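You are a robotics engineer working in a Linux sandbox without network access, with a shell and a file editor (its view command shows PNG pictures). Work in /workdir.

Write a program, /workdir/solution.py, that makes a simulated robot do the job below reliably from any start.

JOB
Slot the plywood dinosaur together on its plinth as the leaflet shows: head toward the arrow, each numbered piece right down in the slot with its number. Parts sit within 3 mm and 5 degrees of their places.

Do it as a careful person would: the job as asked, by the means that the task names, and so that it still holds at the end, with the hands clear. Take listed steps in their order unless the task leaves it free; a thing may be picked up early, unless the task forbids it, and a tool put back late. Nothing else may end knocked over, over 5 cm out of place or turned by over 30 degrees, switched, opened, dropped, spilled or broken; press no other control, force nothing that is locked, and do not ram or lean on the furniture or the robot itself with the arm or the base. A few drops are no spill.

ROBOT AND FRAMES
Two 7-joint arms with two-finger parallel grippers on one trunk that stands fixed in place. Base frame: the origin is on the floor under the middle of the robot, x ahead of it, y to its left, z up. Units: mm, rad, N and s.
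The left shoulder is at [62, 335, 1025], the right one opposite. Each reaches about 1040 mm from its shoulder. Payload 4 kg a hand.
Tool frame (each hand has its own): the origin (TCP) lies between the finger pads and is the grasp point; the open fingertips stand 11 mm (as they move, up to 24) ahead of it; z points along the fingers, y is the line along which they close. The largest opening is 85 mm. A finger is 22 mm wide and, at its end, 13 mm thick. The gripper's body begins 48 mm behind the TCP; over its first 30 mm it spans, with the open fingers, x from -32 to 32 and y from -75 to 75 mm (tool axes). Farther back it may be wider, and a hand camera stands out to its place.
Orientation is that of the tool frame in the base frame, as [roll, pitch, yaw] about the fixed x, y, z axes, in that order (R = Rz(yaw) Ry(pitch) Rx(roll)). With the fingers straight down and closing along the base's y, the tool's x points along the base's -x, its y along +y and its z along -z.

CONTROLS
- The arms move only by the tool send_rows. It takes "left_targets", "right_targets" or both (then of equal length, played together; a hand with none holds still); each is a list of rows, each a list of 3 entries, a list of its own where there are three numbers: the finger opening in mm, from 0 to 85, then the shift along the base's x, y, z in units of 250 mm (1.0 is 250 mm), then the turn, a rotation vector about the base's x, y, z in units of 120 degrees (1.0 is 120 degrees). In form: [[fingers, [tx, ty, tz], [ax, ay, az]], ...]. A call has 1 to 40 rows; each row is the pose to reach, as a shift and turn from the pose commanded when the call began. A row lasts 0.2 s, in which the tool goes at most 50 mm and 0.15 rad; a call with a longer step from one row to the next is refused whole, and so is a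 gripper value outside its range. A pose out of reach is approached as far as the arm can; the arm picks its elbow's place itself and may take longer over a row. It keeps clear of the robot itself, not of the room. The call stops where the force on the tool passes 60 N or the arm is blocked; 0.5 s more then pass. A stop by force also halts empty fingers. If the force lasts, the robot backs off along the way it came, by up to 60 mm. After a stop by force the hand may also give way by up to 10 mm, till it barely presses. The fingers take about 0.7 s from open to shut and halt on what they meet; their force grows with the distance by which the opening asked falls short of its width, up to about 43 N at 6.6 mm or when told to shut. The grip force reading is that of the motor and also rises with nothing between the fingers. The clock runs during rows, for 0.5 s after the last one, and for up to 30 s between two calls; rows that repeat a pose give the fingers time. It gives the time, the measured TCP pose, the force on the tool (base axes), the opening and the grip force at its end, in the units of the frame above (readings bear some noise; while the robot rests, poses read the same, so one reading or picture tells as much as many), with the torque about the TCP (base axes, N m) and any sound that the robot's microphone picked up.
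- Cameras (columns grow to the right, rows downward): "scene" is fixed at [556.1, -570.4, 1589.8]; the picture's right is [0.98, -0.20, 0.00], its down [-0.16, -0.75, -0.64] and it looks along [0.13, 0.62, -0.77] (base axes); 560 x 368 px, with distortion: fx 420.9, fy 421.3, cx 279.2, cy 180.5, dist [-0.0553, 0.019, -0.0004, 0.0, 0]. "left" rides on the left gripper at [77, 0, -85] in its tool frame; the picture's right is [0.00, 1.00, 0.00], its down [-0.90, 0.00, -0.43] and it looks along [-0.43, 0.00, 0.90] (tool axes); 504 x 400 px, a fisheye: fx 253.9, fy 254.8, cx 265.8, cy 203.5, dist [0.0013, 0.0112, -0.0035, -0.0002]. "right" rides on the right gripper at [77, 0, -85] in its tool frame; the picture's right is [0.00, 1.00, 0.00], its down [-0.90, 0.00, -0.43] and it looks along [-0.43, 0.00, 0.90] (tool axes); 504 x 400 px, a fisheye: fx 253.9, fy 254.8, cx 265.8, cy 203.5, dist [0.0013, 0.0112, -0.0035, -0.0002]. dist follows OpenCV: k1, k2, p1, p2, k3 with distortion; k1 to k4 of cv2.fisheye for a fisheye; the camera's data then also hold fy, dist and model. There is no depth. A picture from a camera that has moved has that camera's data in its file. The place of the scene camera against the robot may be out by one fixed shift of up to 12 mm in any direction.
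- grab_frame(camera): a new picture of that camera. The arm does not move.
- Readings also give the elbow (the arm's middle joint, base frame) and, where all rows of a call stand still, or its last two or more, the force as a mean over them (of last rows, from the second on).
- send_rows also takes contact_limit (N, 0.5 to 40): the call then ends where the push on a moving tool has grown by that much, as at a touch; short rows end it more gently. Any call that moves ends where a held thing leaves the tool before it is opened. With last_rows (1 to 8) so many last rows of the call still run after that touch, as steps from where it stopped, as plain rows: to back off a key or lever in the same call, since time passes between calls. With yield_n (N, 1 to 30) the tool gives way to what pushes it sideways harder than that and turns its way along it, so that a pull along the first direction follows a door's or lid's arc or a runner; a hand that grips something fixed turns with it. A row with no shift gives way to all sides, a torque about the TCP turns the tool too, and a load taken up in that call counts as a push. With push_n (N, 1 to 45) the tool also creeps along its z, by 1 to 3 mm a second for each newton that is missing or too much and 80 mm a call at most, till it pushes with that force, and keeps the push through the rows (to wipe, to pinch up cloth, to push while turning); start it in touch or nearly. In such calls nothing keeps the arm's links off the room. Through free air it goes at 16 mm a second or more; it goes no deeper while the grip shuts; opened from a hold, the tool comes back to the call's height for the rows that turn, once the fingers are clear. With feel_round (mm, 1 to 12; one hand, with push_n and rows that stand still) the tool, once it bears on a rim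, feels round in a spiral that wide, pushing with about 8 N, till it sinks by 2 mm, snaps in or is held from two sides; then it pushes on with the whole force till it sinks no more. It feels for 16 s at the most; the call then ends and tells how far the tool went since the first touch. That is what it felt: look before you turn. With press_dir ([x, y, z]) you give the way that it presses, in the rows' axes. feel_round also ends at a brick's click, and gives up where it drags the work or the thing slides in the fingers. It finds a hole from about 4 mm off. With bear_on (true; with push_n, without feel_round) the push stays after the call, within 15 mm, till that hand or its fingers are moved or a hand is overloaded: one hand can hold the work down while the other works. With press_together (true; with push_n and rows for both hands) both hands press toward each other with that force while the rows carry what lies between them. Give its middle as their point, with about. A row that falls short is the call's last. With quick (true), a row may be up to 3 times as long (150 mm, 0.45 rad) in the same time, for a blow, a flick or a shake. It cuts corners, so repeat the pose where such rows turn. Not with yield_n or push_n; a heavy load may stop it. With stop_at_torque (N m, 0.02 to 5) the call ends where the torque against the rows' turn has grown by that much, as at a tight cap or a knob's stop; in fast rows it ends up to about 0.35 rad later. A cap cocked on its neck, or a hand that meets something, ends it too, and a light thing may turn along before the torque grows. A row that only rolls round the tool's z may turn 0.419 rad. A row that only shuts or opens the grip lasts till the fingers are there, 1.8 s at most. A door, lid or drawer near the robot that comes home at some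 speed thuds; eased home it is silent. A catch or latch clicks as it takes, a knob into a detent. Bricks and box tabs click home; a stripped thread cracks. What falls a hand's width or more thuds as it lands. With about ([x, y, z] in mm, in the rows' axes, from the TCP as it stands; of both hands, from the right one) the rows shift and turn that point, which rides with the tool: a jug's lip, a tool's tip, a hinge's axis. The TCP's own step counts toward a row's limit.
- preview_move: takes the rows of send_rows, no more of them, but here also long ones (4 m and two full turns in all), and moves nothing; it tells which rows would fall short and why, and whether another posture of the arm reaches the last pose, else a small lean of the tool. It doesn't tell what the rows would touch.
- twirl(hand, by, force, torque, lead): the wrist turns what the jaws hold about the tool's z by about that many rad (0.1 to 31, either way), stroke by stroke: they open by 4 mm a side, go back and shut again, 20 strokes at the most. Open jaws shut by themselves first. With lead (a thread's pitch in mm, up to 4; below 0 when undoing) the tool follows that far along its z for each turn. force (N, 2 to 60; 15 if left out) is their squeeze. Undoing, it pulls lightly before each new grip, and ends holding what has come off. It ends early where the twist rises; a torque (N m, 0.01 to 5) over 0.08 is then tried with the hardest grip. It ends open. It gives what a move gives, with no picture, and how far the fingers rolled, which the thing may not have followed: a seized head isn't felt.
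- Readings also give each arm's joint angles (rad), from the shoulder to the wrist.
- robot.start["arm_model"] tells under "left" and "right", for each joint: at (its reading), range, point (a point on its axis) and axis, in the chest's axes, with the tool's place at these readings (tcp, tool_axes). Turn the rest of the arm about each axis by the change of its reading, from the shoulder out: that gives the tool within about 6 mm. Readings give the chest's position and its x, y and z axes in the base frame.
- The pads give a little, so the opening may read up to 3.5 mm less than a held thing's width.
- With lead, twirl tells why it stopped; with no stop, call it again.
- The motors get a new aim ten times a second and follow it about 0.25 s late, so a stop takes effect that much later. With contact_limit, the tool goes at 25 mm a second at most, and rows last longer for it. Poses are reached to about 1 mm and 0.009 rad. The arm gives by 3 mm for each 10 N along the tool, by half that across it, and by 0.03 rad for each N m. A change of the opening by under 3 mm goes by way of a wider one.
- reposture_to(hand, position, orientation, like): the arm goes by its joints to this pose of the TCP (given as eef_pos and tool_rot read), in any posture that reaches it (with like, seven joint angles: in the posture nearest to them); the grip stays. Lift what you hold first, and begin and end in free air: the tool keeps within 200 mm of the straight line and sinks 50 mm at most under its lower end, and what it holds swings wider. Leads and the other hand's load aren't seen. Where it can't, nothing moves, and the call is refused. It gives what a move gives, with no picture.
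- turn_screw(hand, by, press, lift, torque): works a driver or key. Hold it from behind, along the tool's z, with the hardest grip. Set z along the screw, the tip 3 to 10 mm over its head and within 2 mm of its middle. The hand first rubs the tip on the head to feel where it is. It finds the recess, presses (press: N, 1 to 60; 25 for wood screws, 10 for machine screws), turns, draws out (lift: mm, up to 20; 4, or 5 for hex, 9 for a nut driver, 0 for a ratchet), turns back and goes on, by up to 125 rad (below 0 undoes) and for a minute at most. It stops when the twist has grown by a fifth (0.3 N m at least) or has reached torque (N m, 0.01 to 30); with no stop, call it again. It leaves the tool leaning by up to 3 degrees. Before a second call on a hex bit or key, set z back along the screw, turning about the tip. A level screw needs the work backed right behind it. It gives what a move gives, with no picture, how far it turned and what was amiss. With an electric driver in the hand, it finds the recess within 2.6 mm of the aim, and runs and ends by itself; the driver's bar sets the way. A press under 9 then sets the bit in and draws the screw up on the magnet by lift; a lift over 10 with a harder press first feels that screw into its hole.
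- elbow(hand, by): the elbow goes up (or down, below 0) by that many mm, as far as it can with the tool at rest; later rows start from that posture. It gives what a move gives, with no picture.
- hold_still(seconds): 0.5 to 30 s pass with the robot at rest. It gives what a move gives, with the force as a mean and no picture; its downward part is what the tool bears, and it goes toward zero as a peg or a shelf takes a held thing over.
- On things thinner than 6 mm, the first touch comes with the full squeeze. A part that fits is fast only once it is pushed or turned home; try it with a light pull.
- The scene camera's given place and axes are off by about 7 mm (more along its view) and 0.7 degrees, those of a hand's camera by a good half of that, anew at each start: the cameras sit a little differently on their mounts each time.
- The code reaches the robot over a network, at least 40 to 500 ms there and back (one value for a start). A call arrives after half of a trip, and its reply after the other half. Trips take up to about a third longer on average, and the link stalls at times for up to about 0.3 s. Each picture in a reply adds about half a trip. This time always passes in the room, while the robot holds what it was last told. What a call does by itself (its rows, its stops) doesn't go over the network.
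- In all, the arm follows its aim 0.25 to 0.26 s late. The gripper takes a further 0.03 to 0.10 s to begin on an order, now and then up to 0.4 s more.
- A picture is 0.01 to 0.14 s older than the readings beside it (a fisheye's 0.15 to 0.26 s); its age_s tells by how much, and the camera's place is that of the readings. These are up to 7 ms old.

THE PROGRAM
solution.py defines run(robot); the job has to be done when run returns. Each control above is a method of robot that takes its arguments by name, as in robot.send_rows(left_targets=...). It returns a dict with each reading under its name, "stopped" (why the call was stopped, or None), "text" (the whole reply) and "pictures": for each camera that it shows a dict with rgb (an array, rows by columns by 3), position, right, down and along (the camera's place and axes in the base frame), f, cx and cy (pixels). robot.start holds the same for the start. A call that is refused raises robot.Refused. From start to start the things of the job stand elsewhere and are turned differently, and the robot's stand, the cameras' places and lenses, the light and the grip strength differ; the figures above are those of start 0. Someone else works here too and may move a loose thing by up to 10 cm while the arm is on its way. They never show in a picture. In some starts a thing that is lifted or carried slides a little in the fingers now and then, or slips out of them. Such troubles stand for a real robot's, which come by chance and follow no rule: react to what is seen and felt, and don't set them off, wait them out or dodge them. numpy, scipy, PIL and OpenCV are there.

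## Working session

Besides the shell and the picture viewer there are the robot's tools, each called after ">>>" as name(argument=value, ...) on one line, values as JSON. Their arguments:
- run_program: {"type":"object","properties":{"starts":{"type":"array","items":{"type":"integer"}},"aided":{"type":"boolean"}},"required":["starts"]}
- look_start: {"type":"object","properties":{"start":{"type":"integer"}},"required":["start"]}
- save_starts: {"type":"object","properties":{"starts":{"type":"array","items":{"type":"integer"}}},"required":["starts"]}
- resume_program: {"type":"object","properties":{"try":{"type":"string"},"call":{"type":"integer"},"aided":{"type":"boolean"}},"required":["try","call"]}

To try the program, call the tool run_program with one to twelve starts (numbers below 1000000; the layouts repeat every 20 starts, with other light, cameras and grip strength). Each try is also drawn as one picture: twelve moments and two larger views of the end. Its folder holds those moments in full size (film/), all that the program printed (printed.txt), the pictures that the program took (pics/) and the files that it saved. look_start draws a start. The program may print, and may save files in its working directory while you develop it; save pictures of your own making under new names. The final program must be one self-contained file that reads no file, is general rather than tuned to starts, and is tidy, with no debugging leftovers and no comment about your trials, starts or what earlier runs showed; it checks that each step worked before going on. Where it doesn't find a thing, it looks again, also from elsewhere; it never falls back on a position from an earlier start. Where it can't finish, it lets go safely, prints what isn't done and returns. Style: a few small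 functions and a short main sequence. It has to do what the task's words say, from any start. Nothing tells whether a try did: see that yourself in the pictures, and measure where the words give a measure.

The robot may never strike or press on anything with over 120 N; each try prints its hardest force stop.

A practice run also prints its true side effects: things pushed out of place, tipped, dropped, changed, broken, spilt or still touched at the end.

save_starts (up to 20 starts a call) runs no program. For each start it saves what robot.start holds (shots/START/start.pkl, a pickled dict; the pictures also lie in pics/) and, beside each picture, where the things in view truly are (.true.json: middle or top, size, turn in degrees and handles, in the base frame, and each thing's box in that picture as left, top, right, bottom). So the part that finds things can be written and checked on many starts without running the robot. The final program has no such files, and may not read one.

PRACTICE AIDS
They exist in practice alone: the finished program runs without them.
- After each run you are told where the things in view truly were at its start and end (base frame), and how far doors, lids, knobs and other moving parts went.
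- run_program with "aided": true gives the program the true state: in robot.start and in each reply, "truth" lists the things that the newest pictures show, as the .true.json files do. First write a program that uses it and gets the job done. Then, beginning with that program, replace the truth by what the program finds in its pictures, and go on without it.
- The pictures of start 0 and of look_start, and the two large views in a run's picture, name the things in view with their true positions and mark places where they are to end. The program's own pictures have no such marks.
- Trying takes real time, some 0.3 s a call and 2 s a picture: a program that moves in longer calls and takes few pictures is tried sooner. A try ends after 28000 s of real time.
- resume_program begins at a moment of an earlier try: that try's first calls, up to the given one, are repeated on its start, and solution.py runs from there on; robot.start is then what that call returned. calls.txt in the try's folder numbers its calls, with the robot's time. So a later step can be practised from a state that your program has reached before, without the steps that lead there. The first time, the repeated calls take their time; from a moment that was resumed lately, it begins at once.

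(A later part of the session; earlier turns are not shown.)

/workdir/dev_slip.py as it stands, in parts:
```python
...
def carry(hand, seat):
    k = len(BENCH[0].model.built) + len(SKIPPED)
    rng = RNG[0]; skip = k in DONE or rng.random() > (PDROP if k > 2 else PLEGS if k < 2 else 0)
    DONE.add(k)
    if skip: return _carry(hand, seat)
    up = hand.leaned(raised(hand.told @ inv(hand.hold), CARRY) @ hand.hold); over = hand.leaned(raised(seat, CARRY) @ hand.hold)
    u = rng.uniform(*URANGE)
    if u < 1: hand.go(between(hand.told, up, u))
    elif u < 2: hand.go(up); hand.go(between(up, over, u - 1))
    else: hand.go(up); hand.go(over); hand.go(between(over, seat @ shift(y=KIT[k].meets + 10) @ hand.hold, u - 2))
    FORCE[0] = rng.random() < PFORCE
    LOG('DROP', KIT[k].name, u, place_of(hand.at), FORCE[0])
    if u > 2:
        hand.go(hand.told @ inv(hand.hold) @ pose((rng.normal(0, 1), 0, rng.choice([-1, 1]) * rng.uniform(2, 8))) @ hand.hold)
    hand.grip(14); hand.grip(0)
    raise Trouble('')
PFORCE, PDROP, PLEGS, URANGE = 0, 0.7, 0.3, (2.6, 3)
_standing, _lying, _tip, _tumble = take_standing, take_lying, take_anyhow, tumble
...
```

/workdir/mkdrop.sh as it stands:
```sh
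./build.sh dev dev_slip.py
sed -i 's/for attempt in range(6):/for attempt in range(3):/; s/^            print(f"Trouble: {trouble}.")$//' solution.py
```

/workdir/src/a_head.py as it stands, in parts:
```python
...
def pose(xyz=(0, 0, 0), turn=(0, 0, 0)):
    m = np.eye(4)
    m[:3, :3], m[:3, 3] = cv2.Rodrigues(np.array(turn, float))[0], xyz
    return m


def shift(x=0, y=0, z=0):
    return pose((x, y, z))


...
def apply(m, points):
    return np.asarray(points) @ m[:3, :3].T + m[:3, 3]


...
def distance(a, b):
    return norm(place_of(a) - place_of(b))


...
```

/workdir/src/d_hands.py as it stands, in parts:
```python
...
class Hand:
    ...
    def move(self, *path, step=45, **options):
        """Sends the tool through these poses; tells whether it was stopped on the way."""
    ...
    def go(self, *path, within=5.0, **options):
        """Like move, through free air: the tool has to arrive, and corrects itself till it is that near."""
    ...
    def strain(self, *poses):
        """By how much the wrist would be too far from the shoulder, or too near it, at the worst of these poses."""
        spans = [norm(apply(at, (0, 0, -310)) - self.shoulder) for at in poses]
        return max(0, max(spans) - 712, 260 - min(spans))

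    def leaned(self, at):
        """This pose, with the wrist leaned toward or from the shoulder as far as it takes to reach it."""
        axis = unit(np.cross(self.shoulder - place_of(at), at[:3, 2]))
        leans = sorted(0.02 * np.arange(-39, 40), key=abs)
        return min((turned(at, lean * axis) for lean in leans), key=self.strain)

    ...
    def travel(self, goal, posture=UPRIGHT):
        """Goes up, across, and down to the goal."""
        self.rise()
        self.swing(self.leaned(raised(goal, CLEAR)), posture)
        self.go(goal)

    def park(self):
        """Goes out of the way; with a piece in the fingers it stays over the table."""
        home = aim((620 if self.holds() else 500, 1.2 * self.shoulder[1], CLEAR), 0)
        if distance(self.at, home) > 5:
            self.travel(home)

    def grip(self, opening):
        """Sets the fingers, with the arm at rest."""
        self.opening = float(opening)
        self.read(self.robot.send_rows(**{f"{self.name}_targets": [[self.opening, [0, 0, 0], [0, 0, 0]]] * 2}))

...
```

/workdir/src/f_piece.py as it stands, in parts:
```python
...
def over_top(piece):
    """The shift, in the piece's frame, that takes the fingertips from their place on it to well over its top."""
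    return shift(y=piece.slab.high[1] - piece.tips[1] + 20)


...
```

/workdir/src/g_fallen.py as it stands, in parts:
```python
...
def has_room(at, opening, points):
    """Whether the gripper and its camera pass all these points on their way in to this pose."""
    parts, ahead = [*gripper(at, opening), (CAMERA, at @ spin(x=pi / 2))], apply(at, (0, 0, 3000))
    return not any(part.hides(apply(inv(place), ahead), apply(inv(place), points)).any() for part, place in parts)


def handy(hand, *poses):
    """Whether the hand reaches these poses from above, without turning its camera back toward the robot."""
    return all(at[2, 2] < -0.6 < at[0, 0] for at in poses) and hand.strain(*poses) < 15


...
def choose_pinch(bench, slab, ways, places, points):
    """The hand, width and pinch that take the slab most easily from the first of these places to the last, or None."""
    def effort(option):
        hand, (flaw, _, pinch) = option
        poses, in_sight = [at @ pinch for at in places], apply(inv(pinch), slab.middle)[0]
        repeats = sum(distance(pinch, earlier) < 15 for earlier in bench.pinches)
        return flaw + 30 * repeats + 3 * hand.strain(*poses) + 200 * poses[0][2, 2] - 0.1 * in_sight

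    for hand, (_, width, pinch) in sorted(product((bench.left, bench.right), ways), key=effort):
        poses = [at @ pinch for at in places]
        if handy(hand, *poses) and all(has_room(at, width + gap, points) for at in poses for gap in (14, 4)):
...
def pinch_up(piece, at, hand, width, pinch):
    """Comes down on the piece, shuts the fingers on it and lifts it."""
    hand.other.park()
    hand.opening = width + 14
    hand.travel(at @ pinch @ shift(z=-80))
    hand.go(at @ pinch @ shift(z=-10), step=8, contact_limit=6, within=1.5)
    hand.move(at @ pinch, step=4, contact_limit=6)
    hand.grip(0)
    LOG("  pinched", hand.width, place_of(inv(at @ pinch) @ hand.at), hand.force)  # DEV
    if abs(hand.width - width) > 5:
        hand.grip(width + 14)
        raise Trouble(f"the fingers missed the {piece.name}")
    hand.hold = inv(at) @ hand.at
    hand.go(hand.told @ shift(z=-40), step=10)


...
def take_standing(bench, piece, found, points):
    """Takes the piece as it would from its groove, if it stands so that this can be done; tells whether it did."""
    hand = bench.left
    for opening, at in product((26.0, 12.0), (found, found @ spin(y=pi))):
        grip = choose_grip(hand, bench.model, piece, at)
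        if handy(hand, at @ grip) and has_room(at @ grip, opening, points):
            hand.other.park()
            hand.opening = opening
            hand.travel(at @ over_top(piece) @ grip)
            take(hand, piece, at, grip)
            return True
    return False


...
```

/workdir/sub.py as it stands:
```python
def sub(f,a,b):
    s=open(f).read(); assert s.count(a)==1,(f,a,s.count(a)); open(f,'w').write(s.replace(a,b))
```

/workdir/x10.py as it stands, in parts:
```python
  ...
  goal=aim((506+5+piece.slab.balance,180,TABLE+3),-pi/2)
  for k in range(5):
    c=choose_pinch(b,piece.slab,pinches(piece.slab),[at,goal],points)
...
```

```bash
cd /workdir && python - <<'E'
from sub import sub
f='src/g_fallen.py'
sub(f,'''    def effort(option):
        hand, (flaw, _, pinch) = option
        poses, in_sight = [at @ pinch for at in places], apply(inv(pinch), slab.middle)[0]
        repeats = sum(distance(pinch, earlier) < 15 for earlier in bench.pinches)
        return flaw + 30 * repeats + 3 * hand.strain(*poses) + 200 * poses[0][2, 2] - 0.1 * in_sight

    for hand, (_, width, pinch) in sorted(product((bench.left, bench.right), ways), key=effort):
''','''    def repeats(pinch):
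        return sum(distance(pinch, earlier) < 15 for earlier in bench.pinches)

    def effort(option):
        hand, (flaw, _, pinch) = option
        poses, in_sight = [at @ pinch for at in places], apply(inv(pinch), slab.middle)[0]
        return flaw + 30 * repeats(pinch) + 3 * hand.strain(*poses) + 200 * poses[0][2, 2] - 0.1 * in_sight

    ways = [(flaw, width, pinch) for flaw, width, pinch in ways if repeats(pinch) < 2]
    for hand, (_, width, pinch) in sorted(product((bench.left, bench.right), ways), key=effort):
''')
sub(f,'hand.travel(at @ pinch @ shift(z=-80))','hand.travel(hand.leaned(at @ pinch @ shift(z=-80)))')
sub(f,'hand.go(hand.told @ shift(z=-40), step=10)','hand.go(hand.leaned(hand.told @ shift(z=-40)), step=10)')
sub(f,'''        if handy(hand, at @ grip) and has_room(at @ grip, opening, points):
            hand.other.park()
            hand.opening = opening
            hand.travel(at @ over_top(piece) @ grip)
''','''        over = at @ over_top(piece) @ grip
        if handy(hand, over, at @ grip) and has_room(at @ grip, opening, points):
            hand.other.park()
            hand.opening = opening
            hand.travel(over)
''')
sub('dev_slip.py','''    hand.grip(14); hand.grip(0)''','''    if u < 1:
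        hand.go(hand.told @ inv(hand.hold) @ pose((rng.normal(0, 5), 0, rng.choice([-1, 1]) * rng.uniform(4, 10)), rng.normal(0, 0.1, 3)) @ hand.hold)
    hand.grip(30); hand.move(shift(z=60) @ hand.told); hand.grip(0)''')
sub('dev_slip.py','0, 0.7, 0.3, (2.6, 3)','0, 0.3, 1, (0.03, 0.3)')
sub('mkdrop.sh','range(3)','range(5)')
E
python x10.py | grep pinch; ./mkdrop.sh
```

```text
  pinch left 46.0 [-0.25 -0.01 -0.97] [ 0.   -0.48  0.88] [-0.   89.42  5.85] 14.388875554042443
  pinch left 46.0 [-0.25 -0.01 -0.97] [ 0.   -0.48  0.88] [-0.   89.42  5.85] 14.388875554042443
1353 solution.py
Traceback (most recent call last):
  File "/workdir/x10.py", line 27, in <module>
    h,w,p=c
    ^^^^^
TypeError: cannot unpack non-iterable NoneType object
```

>>> run_program(starts=[60,61,62,63,64,72], aided=true)

```text
start 60: the program ran to its end; ended at 2233 s after 1095 calls; force stops 0; side effects: none; picture: runs/041_start60/film.png
truly, at the start (base frame, mm): model plinth middle [697.0, -93.0, 749.0], turned 154.0 degrees; fore leg piece middle [755.0, 179.0, 790.0], turned -90.0 degrees; hind leg piece middle [755.0, 67.0, 790.0], turned -90.0 degrees; dinosaur spine middle [643.0, 175.0, 772.0], turned -90.0 degrees; horn piece middle [699.0, 146.0, 779.0], turned -90.0 degrees; neck frill middle [755.0, 293.0, 780.0], turned -90.0 degrees; shoulder rib middle [587.0, 59.0, 776.0], turned -90.0 degrees; chest rib middle [699.0, 297.0, 781.0], turned -90.0 degrees; belly rib middle [699.0, 61.0, 785.0], turned -90.0 degrees; flank rib middle [587.0, 297.0, 778.0], turned -90.0 degrees; loin rib middle [587.0, 205.0, 773.0], turned -90.0 degrees; large tail bone middle [699.0, 207.0, 769.0], turned -90.0 degrees; small tail bone middle [587.0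, 133.0, 767.0], turned -90.0 degrees; green plug middle [562.0, 466.0, 746.0], turned 180.0 degrees; blue plug middle [605.0, 488.0, 746.0], turned 180.0 degrees; yellow plug middle [691.0, 456.0, 746.0], turned 180.0 degrees
truly, at the end (base frame, mm): model plinth middle [616.0, -115.0, 749.0], turned -135.0 degrees; fore leg piece middle [748.0, 182.0, 789.0], turned -90.0 degrees; hind leg piece middle [755.0, 67.0, 790.0], turned -90.0 degrees; dinosaur spine middle [643.0, 175.0, 772.0], turned -90.0 degrees; horn piece middle [699.0, 146.0, 779.0], turned -90.0 degrees; neck frill middle [755.0, 293.0, 780.0], turned -90.0 degrees; shoulder rib middle [587.0, 59.0, 776.0], turned -90.0 degrees; belly rib middle [699.0, 61.0, 785.0], turned -90.0 degrees; flank rib middle [587.0, 297.0, 778.0], turned -90.0 degrees; loin rib middle [587.0, 205.0, 773.0], turned -90.0 degrees; large tail bone middle [699.0, 207.0, 769.0], turned -90.0 degrees; small tail bone middle [587.0, 133.0, 767.0], turned -90.0 degrees; green plug middle [562.0, 466.0, 746.0], turned 180.0 degrees; planet gear middle [596.0, -430.0, 747.0], turned -90.0 degrees; blue plug middle [605.0, 488.0, 746.0], turned 180.0 degrees; red plug middle [648.0, 502.0, 746.0], turned 180.0 degrees

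start 61: the program ran to its end; ended at 3570 s after 1286 calls; force stops 0; side effects: none; picture: runs/041_start61/film.png
truly, at the start (base frame, mm): model plinth middle [671.0, -275.0, 749.0], turned -45.0 degrees; fore leg piece middle [755.0, 79.0, 790.0], turned -90.0 degrees; hind leg piece middle [755.0, -33.0, 790.0], turned -90.0 degrees; dinosaur spine middle [643.0, 75.0, 772.0], turned -90.0 degrees; horn piece middle [699.0, 46.0, 779.0], turned -90.0 degrees; neck frill middle [755.0, 193.0, 780.0], turned -90.0 degrees; shoulder rib middle [587.0, -41.0, 776.0], turned -90.0 degrees; chest rib middle [699.0, 197.0, 781.0], turned -90.0 degrees; belly rib middle [699.0, -39.0, 785.0], turned -90.0 degrees; flank rib middle [587.0, 197.0, 778.0], turned -90.0 degrees; loin rib middle [587.0, 105.0, 773.0], turned -90.0 degrees; large tail bone middle [699.0, 107.0, 769.0], turned -90.0 degrees; small tail bone middle [587.0, 33.0, 767.0], turned -90.0 degrees; green plug middle [562.0, 366.0, 746.0], turned 180.0 degrees; blue plug middle [605.0, 388.0, 746.0], turned 180.0 degrees; yellow plug middle [691.0, 356.0, 746.0], turned 180.0 degrees
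truly, at the end (base frame, mm): model plinth middle [627.0, -210.0, 749.0], turned -131.0 degrees; fore leg piece middle [669.0, -162.0, 789.0], turned 139.0 degrees; hind leg piece middle [748.0, 45.0, 786.0], turned 174.0 degrees; dinosaur spine middle [643.0, 75.0, 772.0], turned -90.0 degrees; horn piece middle [694.0, 45.0, 779.0], turned -90.0 degrees; neck frill middle [755.0, 193.0, 780.0], turned -90.0 degrees; shoulder rib middle [587.0, -41.0, 776.0], turned -90.0 degrees; chest rib middle [699.0, 197.0, 781.0], turned -90.0 degrees; belly rib middle [699.0, -39.0, 785.0], turned -90.0 degrees; flank rib middle [587.0, 197.0, 778.0], turned -90.0 degrees; loin rib middle [587.0, 105.0, 773.0], turned -90.0 degrees; large tail bone middle [699.0, 108.0, 769.0], turned -89.0 degrees; small tail bone middle [587.0, 33.0, 767.0], turned -90.0 degrees; planet gear middle [596.0, -530.0, 747.0], turned -90.0 degrees; yellow plug middle [691.0, 356.0, 746.0], turned 180.0 degrees; planet gear middle [681.0, -535.0, 747.0], turned -83.0 degrees

start 62: the program ran to its end; ended at 1033 s after 411 calls; force stops 0; side effects: none; picture: runs/041_start62/film.png
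truly, at the start (base frame, mm): model plinth middle [706.0, -144.0, 749.0], turned 62.0 degrees; fore leg piece middle [755.0, 229.0, 790.0], turned -90.0 degrees; hind leg piece middle [755.0, 117.0, 790.0], turned -90.0 degrees; dinosaur spine middle [643.0, 225.0, 772.0], turned -90.0 degrees; horn piece middle [699.0, 196.0, 779.0], turned -90.0 degrees; neck frill middle [755.0, 343.0, 780.0], turned -90.0 degrees; shoulder rib middle [587.0, 109.0, 776.0], turned -90.0 degrees; chest rib middle [699.0, 347.0, 781.0], turned -90.0 degrees; belly rib middle [699.0, 111.0, 785.0], turned -90.0 degrees; flank rib middle [587.0, 347.0, 778.0], turned -90.0 degrees; loin rib middle [587.0, 255.0, 773.0], turned -90.0 degrees; large tail bone middle [699.0, 257.0, 769.0], turned -90.0 degrees; small tail bone middle [587.0, 183.0, 767.0], turned -90.0 degrees; green plug middle [562.0, 516.0, 746.0], turned 180.0 degrees; blue plug middle [605.0, 538.0, 746.0], turned 180.0 degrees; planet gear middle [596.0, -380.0, 747.0], turned -90.0 degrees
truly, at the end (base frame, mm): model plinth middle [623.0, -61.0, 749.0], turned -135.0 degrees; fore leg piece middle [764.0, 200.0, 797.0], turned -97.0 degrees; hind leg piece middle [755.0, 112.0, 790.0], turned -90.0 degrees; dinosaur spine middle [643.0, 225.0, 772.0], turned -90.0 degrees; horn piece middle [699.0, 196.0, 779.0], turned -90.0 degrees; neck frill middle [755.0, 343.0, 780.0], turned -90.0 degrees; shoulder rib middle [587.0, 109.0, 776.0], turned -90.0 degrees; chest rib middle [699.0, 347.0, 781.0], turned -90.0 degrees; belly rib middle [699.0, 111.0, 785.0], turned -90.0 degrees; flank rib middle [587.0, 347.0, 778.0], turned -90.0 degrees; loin rib middle [587.0, 255.0, 773.0], turned -90.0 degrees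; large tail bone middle [699.0, 257.0, 769.0], turned -90.0 degrees; small tail bone middle [587.0, 183.0, 767.0], turned -90.0 degrees; planet gear middle [596.0, -380.0, 747.0], turned -90.0 degrees; green plug middle [562.0, 516.0, 746.0], turned 180.0 degrees; ring gear middle [611.0, -500.0, 747.0], turned -90.0 degrees

start 63: the program ran to its end; ended at 3585 s after 1495 calls; force stops 0; side effects: none; picture: runs/041_start63/film.png
truly, at the start (base frame, mm): model plinth middle [654.0, -310.0, 749.0], turned -23.0 degrees; fore leg piece middle [755.0, 129.0, 790.0], turned -90.0 degrees; hind leg piece middle [755.0, 17.0, 790.0], turned -90.0 degrees; dinosaur spine middle [643.0, 125.0, 772.0], turned -90.0 degrees; horn piece middle [699.0, 96.0, 779.0], turned -90.0 degrees; neck frill middle [755.0, 243.0, 780.0], turned -90.0 degrees; shoulder rib middle [587.0, 9.0, 776.0], turned -90.0 degrees; chest rib middle [699.0, 247.0, 781.0], turned -90.0 degrees; belly rib middle [699.0, 11.0, 785.0], turned -90.0 degrees; flank rib middle [587.0, 247.0, 778.0], turned -90.0 degrees; loin rib middle [587.0, 155.0, 773.0], turned -90.0 degrees; large tail bone middle [699.0, 157.0, 769.0], turned -90.0 degrees; small tail bone middle [587.0, 83.0, 767.0], turned -90.0 degrees; green plug middle [562.0, 416.0, 746.0], turned 180.0 degrees; blue plug middle [605.0, 438.0, 746.0], turned 180.0 degrees; yellow plug middle [691.0, 406.0, 746.0], turned 180.0 degrees
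truly, at the end (base frame, mm): model plinth middle [620.0, -161.0, 749.0], turned -130.0 degrees; fore leg piece middle [660.0, -112.0, 790.0], turned 140.0 degrees; hind leg piece middle [787.0, -304.0, 743.0], turned -84.0 degrees; dinosaur spine middle [643.0, 125.0, 772.0], turned -90.0 degrees; horn piece middle [699.0, 96.0, 779.0], turned -90.0 degrees; neck frill middle [752.0, 246.0, 780.0], turned -90.0 degrees; shoulder rib middle [587.0, 9.0, 776.0], turned -90.0 degrees; chest rib middle [699.0, 247.0, 781.0], turned -90.0 degrees; belly rib middle [699.0, 11.0, 785.0], turned -90.0 degrees; flank rib middle [587.0, 247.0, 778.0], turned -90.0 degrees; loin rib middle [587.0, 155.0, 773.0], turned -90.0 degrees; large tail bone middle [699.0, 157.0, 769.0], turned -90.0 degrees; small tail bone middle [587.0, 83.0, 767.0], turned -90.0 degrees; green plug middle [562.0, 416.0, 746.0], turned 180.0 degrees; blue plug middle [605.0, 438.0, 746.0], turned 180.0 degrees; planet gear middle [596.0, -480.0, 747.0], turned -90.0 degrees

start 64: the program ran to its end; ended at 2810 s after 1216 calls; force stops 0; side effects: tri hind on the floor; picture: runs/041_start64/film.png
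truly, at the start (base frame, mm): model plinth middle [733.0, -311.0, 749.0], turned -168.0 degrees; fore leg piece middle [755.0, 79.0, 790.0], turned -90.0 degrees; hind leg piece middle [755.0, -33.0, 790.0], turned -90.0 degrees; dinosaur spine middle [643.0, 75.0, 772.0], turned -90.0 degrees; horn piece middle [699.0, 46.0, 779.0], turned -90.0 degrees; neck frill middle [755.0, 193.0, 780.0], turned -90.0 degrees; shoulder rib middle [587.0, -41.0, 776.0], turned -90.0 degrees; chest rib middle [699.0, 197.0, 781.0], turned -90.0 degrees; belly rib middle [699.0, -39.0, 785.0], turned -90.0 degrees; flank rib middle [587.0, 197.0, 778.0], turned -90.0 degrees; loin rib middle [587.0, 105.0, 773.0], turned -90.0 degrees; large tail bone middle [699.0, 107.0, 769.0], turned -90.0 degrees; small tail bone middle [587.0, 33.0, 767.0], turned -90.0 degrees; green plug middle [562.0, 366.0, 746.0], turned 180.0 degrees; blue plug middle [605.0, 388.0, 746.0], turned 180.0 degrees; red plug middle [648.0, 402.0, 746.0], turned 180.0 degrees
truly, at the end (base frame, mm): model plinth middle [624.0, -218.0, 749.0], turned -135.0 degrees; fore leg piece middle [668.0, -174.0, 789.0], turned 135.0 degrees; hind leg piece middle [574.0, 150.0, 3.0], turned 67.0 degrees; dinosaur spine middle [647.0, 75.0, 772.0], turned -90.0 degrees; horn piece middle [689.0, 46.0, 781.0], turned -90.0 degrees; neck frill middle [755.0, 193.0, 780.0], turned -90.0 degrees; shoulder rib middle [587.0, -41.0, 776.0], turned -90.0 degrees; chest rib middle [699.0, 197.0, 781.0], turned -90.0 degrees; belly rib middle [699.0, -39.0, 785.0], turned -90.0 degrees; flank rib middle [587.0, 197.0, 778.0], turned -90.0 degrees; loin rib middle [587.0, 105.0, 773.0], turned -90.0 degrees; large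 tail bone middle [698.0, 107.0, 769.0], turned -90.0 degrees; small tail bone middle [587.0, 33.0, 767.0], turned -90.0 degrees; planet gear middle [596.0, -530.0, 747.0], turned -90.0 degrees; yellow plug middle [691.0, 356.0, 746.0], turned 180.0 degrees; planet gear middle [681.0, -535.0, 747.0], turned -83.0 degrees

start 72: the program ran to its end; ended at 1121 s after 519 calls; force stops 0; side effects: none; picture: runs/041_start72/film.png
truly, at the start (base frame, mm): model plinth middle [656.0, -92.0, 749.0], turned 50.0 degrees; fore leg piece middle [755.0, 229.0, 790.0], turned -90.0 degrees; hind leg piece middle [755.0, 117.0, 790.0], turned -90.0 degrees; dinosaur spine middle [643.0, 225.0, 772.0], turned -90.0 degrees; horn piece middle [699.0, 196.0, 779.0], turned -90.0 degrees; neck frill middle [755.0, 343.0, 780.0], turned -90.0 degrees; shoulder rib middle [587.0, 109.0, 776.0], turned -90.0 degrees; chest rib middle [699.0, 347.0, 781.0], turned -90.0 degrees; belly rib middle [699.0, 111.0, 785.0], turned -90.0 degrees; flank rib middle [587.0, 347.0, 778.0], turned -90.0 degrees; loin rib middle [587.0, 255.0, 773.0], turned -90.0 degrees; large tail bone middle [699.0, 257.0, 769.0], turned -90.0 degrees; small tail bone middle [587.0, 183.0, 767.0], turned -90.0 degrees; green plug middle [562.0, 516.0, 746.0], turned 180.0 degrees; blue plug middle [605.0, 538.0, 746.0], turned 180.0 degrees; yellow plug middle [691.0, 506.0, 746.0], turned 180.0 degrees
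truly, at the end (base frame, mm): model plinth middle [624.0, -60.0, 749.0], turned -133.0 degrees; fore leg piece middle [667.0, -14.0, 789.0], turned -43.0 degrees; hind leg piece middle [762.0, 110.0, 789.0], turned -90.0 degrees; dinosaur spine middle [643.0, 225.0, 772.0], turned -90.0 degrees; horn piece middle [694.0, 196.0, 779.0], turned -90.0 degrees; neck frill middle [755.0, 343.0, 780.0], turned -90.0 degrees; shoulder rib middle [587.0, 109.0, 776.0], turned -90.0 degrees; chest rib middle [699.0, 347.0, 781.0], turned -90.0 degrees; belly rib middle [699.0, 111.0, 785.0], turned -90.0 degrees; flank rib middle [587.0, 347.0, 778.0], turned -90.0 degrees; loin rib middle [587.0, 255.0, 773.0], turned -90.0 degrees; large tail bone middle [699.0, 257.0, 769.0], turned -90.0 degrees; small tail bone middle [587.0, 183.0, 767.0], turned -90.0 degrees; planet gear middle [596.0, -380.0, 747.0], turned -90.0 degrees; ring gear middle [611.0, -500.0, 747.0], turned -90.0 degrees; blue plug middle [605.0, 538.0, 746.0], turned 180.0 degrees
```

```bash
cd /workdir; for s in 60 62 72; do echo == $s; sed -n '/DROP/,$p' runs/041_start$s/dev.txt | grep -E "DROP|FOUND|check|pinch|lies|TROUBLE .{6}|BUG|FAILED|stands|picked|survey (fore|hind)|STOP" | cut -c1-150 | head -48; done
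```

```text
== 60
135 DROP fore legs 0.08 [755.3 188.4 852.8] False
153   stands 0.2 [753.5  182.38 746.02]
171   survey hind legs 0.54 [754.49  66.55 746.13]
175   stands 0.21 [753.22 182.08 746.06]
374   FOUND perched? 0.16 [660.32 -69.32 794.08] [-5.57  4.84  1.89] ('true', [748.0, 182.0, 789.0], 11)
376 TROUBLE "the model or the fore legs isn't where it should be")
390   stands 0.18 [753.26 182.29 746.05]
408   survey hind legs 0.56 [754.82  66.72 746.38]
412   stands 0.2 [753.9  182.21 746.1 ]
611   FOUND perched? 0.15 [662.34 -66.85 801.72] [-0.03 12.33 -6.05] ('true', [748.0, 182.0, 789.0], 11)
613 TROUBLE "the model or the fore legs isn't where it should be")
627   stands 0.2 [753.14 182.31 745.98]
645   survey hind legs 0.54 [754.82  66.64 746.29]
649   stands 0.19 [753.1  181.76 745.89]
848   FOUND perched? 0.15 [661.65 -67.13 803.  ] [-0.49 13.59 -5.43] ('true', [748.0, 182.0, 789.0], 11)
850 TROUBLE "the model or the fore legs isn't where it should be")
864   stands 0.2 [753.16 182.9  745.92]
882   survey hind legs 0.54 [754.72  66.83 746.18]
886   stands 0.19 [752.95 182.1  746.  ]
1085   FOUND perched? 0.15 [662.67 -67.09 793.35] [-4.66  3.99 -4.06] ('true', [748.0, 182.0, 789.0], 11)
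1087 TROUBLE "the model or the fore legs isn't where it should be")
1088 FAILED fore legs ('true', [748.0, 182.0, 789.0], 11)
== 62
199 DROP fore legs 0.29 [755.7 240.9 881.7] False
217   stands 0.05 [752.8  226.78 745.72]
235   survey hind legs 0.53 [754.25 111.93 746.27]
239   stands 0.05 [752.88 226.67 745.68]
252   FOUND? 0.56 [763.49 199.63 797.94] [-0.51  0.84  0.19] ('true', [764.0, 200.0, 797.0], 33)
256 TROUBLE "the fallen fore legs can't be taken well as it rests")
267   stands 0.09 [752.98 227.57 745.74]
285   survey hind legs 0.52 [754.16 111.85 746.33]
289   stands 0.06 [752.99 226.76 745.73]
302   FOUND? 0.56 [763.43 199.71 798.09] [-0.51  0.84  0.18] ('true', [764.0, 200.0, 797.0], 33)
306 TROUBLE "the fallen fore legs can't be taken well as it rests")
317   stands 0.06 [752.99 227.   745.71]
335   survey hind legs 0.52 [754.6  111.86 746.25]
339   stands 0.06 [753.65 226.71 745.78]
352   FOUND? 0.56 [762.85 200.05 798.58] [-0.51  0.84  0.18] ('true', [764.0, 200.0, 797.0], 33)
356 TROUBLE "the fallen fore legs can't be taken well as it rests")
367   stands 0.07 [752.64 226.87 745.64]
385   survey hind legs 0.52 [754.29 111.84 746.32]
389   stands 0.07 [753.1  226.92 745.74]
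402   FOUND? 0.55 [764.19 199.66 797.44] [-0.51  0.84  0.19] ('true', [764.0, 200.0, 797.0], 33)
406 TROUBLE "the fallen fore legs can't be taken well as it rests")
407 FAILED fore legs ('true', [764.0, 200.0, 797.0], 33)
== 72
210 DROP fore legs 0.04 [756.2 238.6 848.9] False
228   stands 0.07 [755.68 231.25 745.95]
246   survey hind legs 0.79 [755.41 117.29 746.52]
250   stands 0.06 [755.6  229.   745.96]
311   FOUND? 0.83 [724.18 238.77 783.94] [0.05 0.66 0.75] ('true', [724.0, 238.0, 783.0], 48)
315   pinch left 46.13 [-0.22 -0.01 -0.98] [ 0.04 -0.48  0.88] [-0.45 87.64  5.87] 1.26
322   pinched 46.6 [-0.56  0.01 -0.74] [-0.1, 1.1, 0.3]
327   in pinch 0.7 [ 0.47 -0.27 -0.  ] [ 0.   -0.    0.67]
335   lies [516.17 180.   743.  ] ('true', [517.0, 179.0, 743.0], 90)
339   picked fore legs 6.1 [-0.16  0.14  0.2 ] [ 0. 42.  0.]
362   check [0.55 0.4  0.81] [-0.55 -0.14  0.36]
366   stands 0.82 [755.2  117.31 746.44]
373   picked hind legs 5.9 [-0.12 -0.07 -0.11] [ 0. 30.  0.]
375 DROP hind legs 0.05 [755.8 128.6 850.1] False
393   stands 0.12 [752.72 113.82 745.65]
411   survey hind legs 0.4 [761.83 110.16 747.21]
415   stands 0.87 [755.32 110.41 746.94]
428 TROUBLE "the left hand didn't get to its place")
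444   stands 0.87 [755.35 110.07 746.91]
457 TROUBLE "the left hand didn't get to its place")
471   stands 0.88 [755.28 110.22 747.2 ]
484 TROUBLE "the left hand didn't get to its place")
498   stands 0.86 [755.24 110.16 746.75]
511 TROUBLE "the left hand didn't get to its place")
512 FAILED hind legs ('true', [762.0, 110.0, 789.0], 11)
```

```bash
cd /workdir && for s in 61 63 64; do echo == $s; sed -n '/DROP/,$p' runs/041_start$s/dev.txt | grep -E "DROP|FOUND\?|check|pinch|lies|TROUBLE .{6}|BUG|FAILED|stands|picked|survey (fore|hind)|STOP" | cut -c1-135 | head -70; done
```

```text
== 61
157 DROP fore legs 0.22 [757.   92.3 869.6] False
175   stands 0.08 [753.14  79.49 745.74]
193   survey hind legs 0.49 [755.52 -32.96 746.39]
197   stands 0.05 [755.41  80.06 746.03]
210   FOUND? 0.45 [808.91  84.65 750.93] [-0.01 -0.19  0.98] ('true', [809.0, 83.0, 751.0], 100)
258   FOUND? 0.62 [809.25  84.73 750.91] [ 0.01 -0.19 -0.98] ('true', [809.0, 83.0, 751.0], 100)
262   pinch left 61.08 [ 0.3   0.02 -0.95] [0.   0.48 0.88] [ 0.   44.98  4.61] 0
268   pinched 61.8 [ 0.61 -0.86  0.32] [0.6, 0.3, 2.9]
273    STOP stopped in row 12 (left hand): the force on the tool changed by as much as was asked; the commanded pose now l
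273   pinch tip [742.55  64.45 755.  ] [743.4  64.1 793.5] [ 0.   -0.34 -0.94] 61.8
275 TROUBLE "the fallen fore legs can't be taken well as it rests")
286   stands 0.04 [756.22  77.81 746.12]
304   survey hind legs 0.48 [754.85 -32.87 746.57]
308   stands 0.04 [755.97  78.04 746.13]
321   FOUND? 0.63 [743.24  58.53 760.06] [-0.02 -0.02 -1.  ] ('true', [745.0, 57.0, 758.0], 90)
325   pinch left 40.57 [ 0.1  -0.48 -0.87] [-0.47  0.1   0.88] [-1.65 68.79 -2.5 ] 0
331   pinched 43.1 [-0.26 -0.28 -0.94] [0.5, 0.1, -0.4]
336   in pinch 0.57 [-3.29  0.72  0.  ] [ 0.    0.   -0.55]
344   lies [515.67 180.   743.  ] ('true', [516.0, 180.0, 743.0], 90)
348   picked fore legs 6.3 [ 0.24 -1.16  0.9 ] [ 0. 42.  0.]
370   check [0.26 0.19 0.34] [-0.25 -0.07  0.17]
374   stands 0.54 [754.71 -33.18 746.25]
380   picked hind legs 5.8 [0.88 0.01 0.5 ] [ 0. 45.  0.]
382 DROP hind legs 0.25 [757.2 -15.  871.8] False
400   stands 0.06 [754.45 -31.91 746.03]
423   stands 0.05 [752.81 -33.42 745.77]
610 TROUBLE "the model or the hind legs isn't where it should be")
624   stands 0.04 [754.31 -32.99 745.92]
646   stands 0.11 [752.67 -34.32 745.71]
830 TROUBLE "the model or the hind legs isn't where it should be")
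844   stands 0.06 [754.14 -33.57 745.99]
866   stands 0.11 [752.89 -32.45 745.76]
1050 TROUBLE "the model or the hind legs isn't where it should be")
1064   stands 0.07 [754.5  -32.62 746.03]
1086   stands 0.09 [752.77 -33.84 745.78]
1278 TROUBLE "the model or the hind legs isn't where it should be")
1279 FAILED hind legs ('true', [748.0, 45.0, 786.0], 91)
== 63
157 DROP fore legs 0.07 [755.4 141.2 850.5] False
175   stands 0.05 [756.06 124.8  745.98]
193   survey hind legs 0.47 [755.7   16.92 746.28]
197   stands 0.05 [754.77 126.3  745.8 ]
210   FOUND? 0.41 [792.04 140.5  754.89] [ 0.01 -0.23  0.97] ('true', [793.0, 140.0, 753.0], 103)
258   FOUND? 0.6 [792.67 140.75 754.04] [-0.01 -0.23 -0.97] ('true', [793.0, 140.0, 753.0], 103)
262   pinch left 21.05 [ 0.01 -0.03 -1.  ] [-0.02  0.25  0.97] [23.05  6.16  1.86] 0
268   pinched 21.4 [-0.82 -0.13 -0.32] [0.1, -0.3, 0.6]
273    STOP stopped in row 12 (left hand): the force on the tool changed by as much as was asked; the commanded pose now l
273   pinch tip [ 643. -126.  755.] [ 642.6 -126.2  787. ] [ 0.   -0.34 -0.94] 21.4
275 TROUBLE "the fallen fore legs can't be taken well as it rests")
286   stands 0.02 [756.66 129.66 746.09]
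304   survey hind legs 0.45 [756.57  17.12 746.42]
308   stands 0.03 [755.19 128.03 745.8 ]
337   FOUND? 0.45 [ 682.14 -156.85  762.47] [-0.01 -0.01  1.  ] ('true', [681.0, -157.0, 761.0], 90)
351   FOUND? 0.4 [ 682.65 -155.99  760.7 ] [ 0.   -0.01 -1.  ] ('true', [681.0, -157.0, 761.0], 90)
393   FOUND? 0.54 [ 682.49 -157.16  761.79] [-0.01  0.   -1.  ] ('true', [681.0, -157.0, 761.0], 90)
407   FOUND? 0.48 [ 682.14 -156.86  761.16] [ 0.   -0.01  1.  ] ('true', [681.0, -157.0, 761.0], 90)
478   FOUND? 0.47 [ 682.06 -157.07  762.12] [-0.01  0.   -1.  ] ('true', [681.0, -157.0, 761.0], 90)
512   FOUND? 0.49 [ 682.4  -155.95  761.55] [-0. -0. -1.] ('true', [681.0, -157.0, 761.0], 90)
550   pinch right 41.94 [-0.05 -0.25 -0.97] [-0.24 -0.05  0.97] [-17.41  64.78  -0.33] 0
558   pinched 0.1 [-0.38  0.4  -1.81] [-0.1, 0.6, 4.4]
559 TROUBLE 'the fingers missed the fore legs')
570   stands 0.02 [755.68 128.41 745.91]
588   survey hind legs 0.45 [755.82  16.82 746.21]
592   stands 0.03 [754.9  128.95 745.77]
621   FOUND? 0.57 [ 702.16 -163.73  758.26] [ 0.18 -0.24 -0.95] ('true', [701.0, -164.0, 757.0], 103)
625   pinch right 61.08 [ 0.01  0.18 -0.98] [0.   0.25 0.97] [ 0.   43.76  5.09] 0
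634   pinched 62.2 [0.47 0.47 0.  ] [0.5, 0.0, 0.2]
639    STOP stopped in row 13 (right hand): the force on the tool changed by as much as was asked; the commanded pose now 
639   pinch tip [ 743. -286.  755.] [ 742.6 -285.6  775. ] [ 0.    0.34 -0.94] 62.2
641 TROUBLE "the fallen fore legs can't be taken well as it rests")
652   stands 0.02 [756.91 129.09 746.15]
670   survey hind legs 0.45 [756.42  17.05 746.12]
674   stands 0.03 [756.11 127.95 745.94]
713   FOUND? 0.43 [ 740.8  -274.56  743.45] [-0.01 -0.02 -1.  ] ('true', [740.0, -276.0, 743.0], 90)
761   FOUND? 0.49 [ 740.18 -276.12  744.91] [ 0.03 -0.    1.  ] ('true', [740.0, -276.0, 743.0], 90)
773   FOUND? 0.58 [ 738.71 -278.11  745.86] [-0.01 -0.01 -1.  ] ('true', [740.0, -276.0, 743.0], 90)
779   pinch right 41.94 [ 0.05 -0.25 -0.97] [-0.24  0.05  0.97] [ 1.44 68.22 -0.33] 0
788   pinched 42.2 [-0.74 -0.04 -0.96] [0.3, -0.2, 2.5]
795   in pinch 0.36 [ 0.95 -1.02  0.  ] [ 0.   -0.   -1.54]
797    STOP stopped in row 3 (right hand): the force on the tool changed by as much as was asked; the commanded pose now l
803   lies [516.67 180.   743.  ] ('true', [516.0, 181.0, 743.0], 90)
807   picked fore legs 6.0 [ 0.24 -0.26  0.  ] [ 0. 42.  0.]
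829   check [0.06 0.36 0.78] [-0.5  -0.05  0.49]
833   stands 0.52 [755.19  17.24 746.18]
839   picked hind legs 5.7 [-0.56 -0.07  0.74] [ 0. 40.  0.]
841 DROP hind legs 0.06 [756.8  32.4 847.5] False
859   stands 0.05 [754.13  13.62 745.62]
881   stands 0.05 [753.39  12.87 745.59]
898   FOUND? 0.52 [760.47   4.67 795.57] [-0.13  0.98  0.14] ('true', [760.0, 4.0, 794.0], 11)
936   FOUND? 0.44 [761.4    6.56 792.55] [ 0.13  0.98 -0.15] ('true', [760.0, 4.0, 794.0], 11)
954   FOUND? 0.74 [760.59   4.51 794.82] [-0.13  0.98  0.14] ('true', [760.0, 4.0, 794.0], 11)
958   pinch left 6.0 [-0.06 -0.75 -0.66] [-0.83 -0.56 -0.  ] [30.28 44.95 -0.  ] 7.94
964   pinched 5.9 [-0.51 -0.22  0.17] [-0.1, 0.7, -0.2]
969    STOP stopped in row 6 (left hand): the force on the tool changed by as much as was asked; the commanded pose now li
969   pinch tip [ 623. -166.  755.] [ 623.5 -166.1  853.6] [ 0.   -0.34 -0.94] 5.9
971 TROUBLE "the fallen hind legs can't be taken well as it rests")
982   stands 0.02 [755.13  16.35 745.79]
1004   stands 0.03 [754.79  15.6  745.79]
1033   FOUND? 0.5 [ 645.25 -171.67  762.87] [-0.   -0.01  1.  ] ('true', [645.0, -172.0, 761.0], 90)
1047   FOUND? 0.37 [ 646.06 -171.29  760.4 ] [-0.   -0.01  1.  ] ('true', [645.0, -172.0, 761.0], 90)
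1059   FOUND? 0.47 [ 644.68 -171.7   760.37] [ 0.01 -0.    1.  ] ('true', [645.0, -172.0, 761.0], 90)
1111   FOUND? 0.4 [ 646.1  -171.09  759.48] [ 0.01  0.   -1.  ] ('true', [645.0, -172.0, 761.0], 90)
1123   FOUND? 0.52 [ 644.93 -171.51  760.16] [-0. -0.  1.] ('true', [645.0, -172.0, 761.0], 90)
1181   FOUND? 0.55 [ 645.16 -172.16  762.19] [-0.01  0.   -1.  ] ('true', [645.0, -172.0, 761.0], 90)
1185   pinch right 21.05 [ 0.01 -0.   -1.  ] [0. 0. 1.] [-30.5   13.92  -0.12] 0
1193   pinched 21.2 [ 0.05  0.1  -0.  ] [-0.4, 0.3, -0.4]
1198    STOP stopped in row 14 (right hand): the force on the tool changed by as much as was asked; the commanded pose now 
1198   pinch tip [ 746.89 -285.84  755.  ] [ 746.7 -284.8  769.1] [ 0.    0.34 -0.94] 21.2
== 64
160 DROP fore legs 0.22 [753.9  93.6 870.1] False
178   stands 0.08 [754.77  82.13 745.88]
196   survey hind legs 0.53 [755.13 -33.26 746.28]
200   stands 0.08 [754.72  81.88 745.84]
262   FOUND? 0.84 [724.4   82.85 782.44] [0.   0.66 0.75] ('true', [725.0, 83.0, 781.0], 49)
266   pinch left 6.0 [ 0.75  0.   -0.66] [ 0. -1.  0.] [-6.53 75.22  0.  ] 0
272    STOP stopped in row 4 (left hand): the force on the tool changed by as much as was asked; the commanded pose now li
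273   pinched 6.3 [ 0.88  6.83 -4.91] [-10.0, -0.1, -0.6]
280    STOP stopped in row 6 (left hand): the force on the tool changed by as much as was asked; the commanded pose now li
280   pinch tip [741.71  83.71 755.  ] [740.2  83.7 852.3] [ 0.   -0.34 -0.94] 5.9
282 TROUBLE "the fallen fore legs can't be taken well as it rests")
293   stands 0.04 [753.78  80.71 745.84]
311   survey hind legs 0.54 [755.03 -33.38 746.28]
315   stands 0.05 [753.73  81.02 745.81]
328   FOUND? 0.76 [745.19  95.79 759.13] [-0.01 -0.01  1.  ] ('true', [746.0, 96.0, 758.0], 90)
332   pinch left 46.0 [-0.01 -0.26 -0.97] [ 0.   -0.25  0.97] [ 0.   75.93  2.22] 0
338   pinched 46.5 [ 2.  -1.1 -3.4] [-1.6, 0.9, 4.3]
343   in pinch 0.72 [ 0.87 -0.89 -0.  ] [ 0.   -0.    1.77]
352   lies [516.17 180.   743.  ] ('true', [515.0, 179.0, 743.0], 90)
356   picked fore legs 6.2 [-1.76  0.24  0.1 ] [ 0. 42.  0.]
380   check [0.05 0.41 0.38] [-0.23  0.01  0.24]
384   stands 0.58 [755.03 -33.   746.33]
391   picked hind legs 6.0 [-0.71  0.7  -0.01] [ 0. 45.  0.]
393 DROP hind legs 0.22 [756.2 -14.1 867.5] False
411   stands 0.06 [753.69 -34.7  745.83]
434   stands 0.06 [755.8  -33.57 746.23]
448   FOUND? 0.52 [829.21  75.06 744.52] [-0.01  0.01  1.  ] ('true', [830.0, 76.0, 743.0], 90)
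499   FOUND? 0.5 [830.41  74.75 743.04] [0. 0. 1.] ('true', [830.0, 76.0, 743.0], 90)
559   FOUND? 0.49 [830.41  74.93 743.76] [ 0.    0.01 -1.  ] ('true', [830.0, 76.0, 743.0], 90)
643   pinch left 21.05 [ 0.39 -0.26 -0.88] [-0.03 -0.48  0.88] [-31.     6.97  -3.94] 0
650   pinched 21.2 [ 0.47 -0.5  -0.95] [0.1, -0.6, -0.1]
658   in pinch 0.14 [-2.43 -0.93  0.  ] [ 0.    0.   -1.61]
659    STOP stopped in row 3 (left hand): the held thing left the tool; the commanded pose is now the measured one
659 TROUBLE 'the left hand was stopped on its way')
670   stands 0.06 [753.64 -34.73 745.9 ]
692   stands 0.07 [753.53 -34.72 745.8 ]
713   FOUND? 0.69 [524.86 171.74 743.06] [ 0.01  0.01 -1.  ] ('true', [525.0, 171.0, 743.0], 90)
717   pinch left 64.0 [ 0.23 -0.02 -0.97] [ 0.   -0.25  0.97] [ 0.   75.02  5.79] 0
725   pinched 63.9 [ 0.59  1.15 -3.7 ] [-3.8, -2.0, 8.4]
731   in pinch 0.35 [-0.27 -0.76  0.  ] [-0.   -0.   -0.45]
740   lies [493.71 180.   743.  ] ('true', [574.0, 150.0, 3.0], 90)
750 TROUBLE "the left hand didn't get to its place")
761   stands 0.06 [755.45 -33.03 746.12]
783   stands 0.09 [755.23 -32.63 746.01]
985 TROUBLE "the model or the hind legs isn't where it should be")
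999   stands 0.08 [754.72 -32.89 746.13]
1021   stands 0.09 [755.19 -33.71 746.08]
1207 TROUBLE "the model or the hind legs isn't where it should be")
1208 FAILED hind legs ('true', [574.0, 150.0, 3.0], 90)
```

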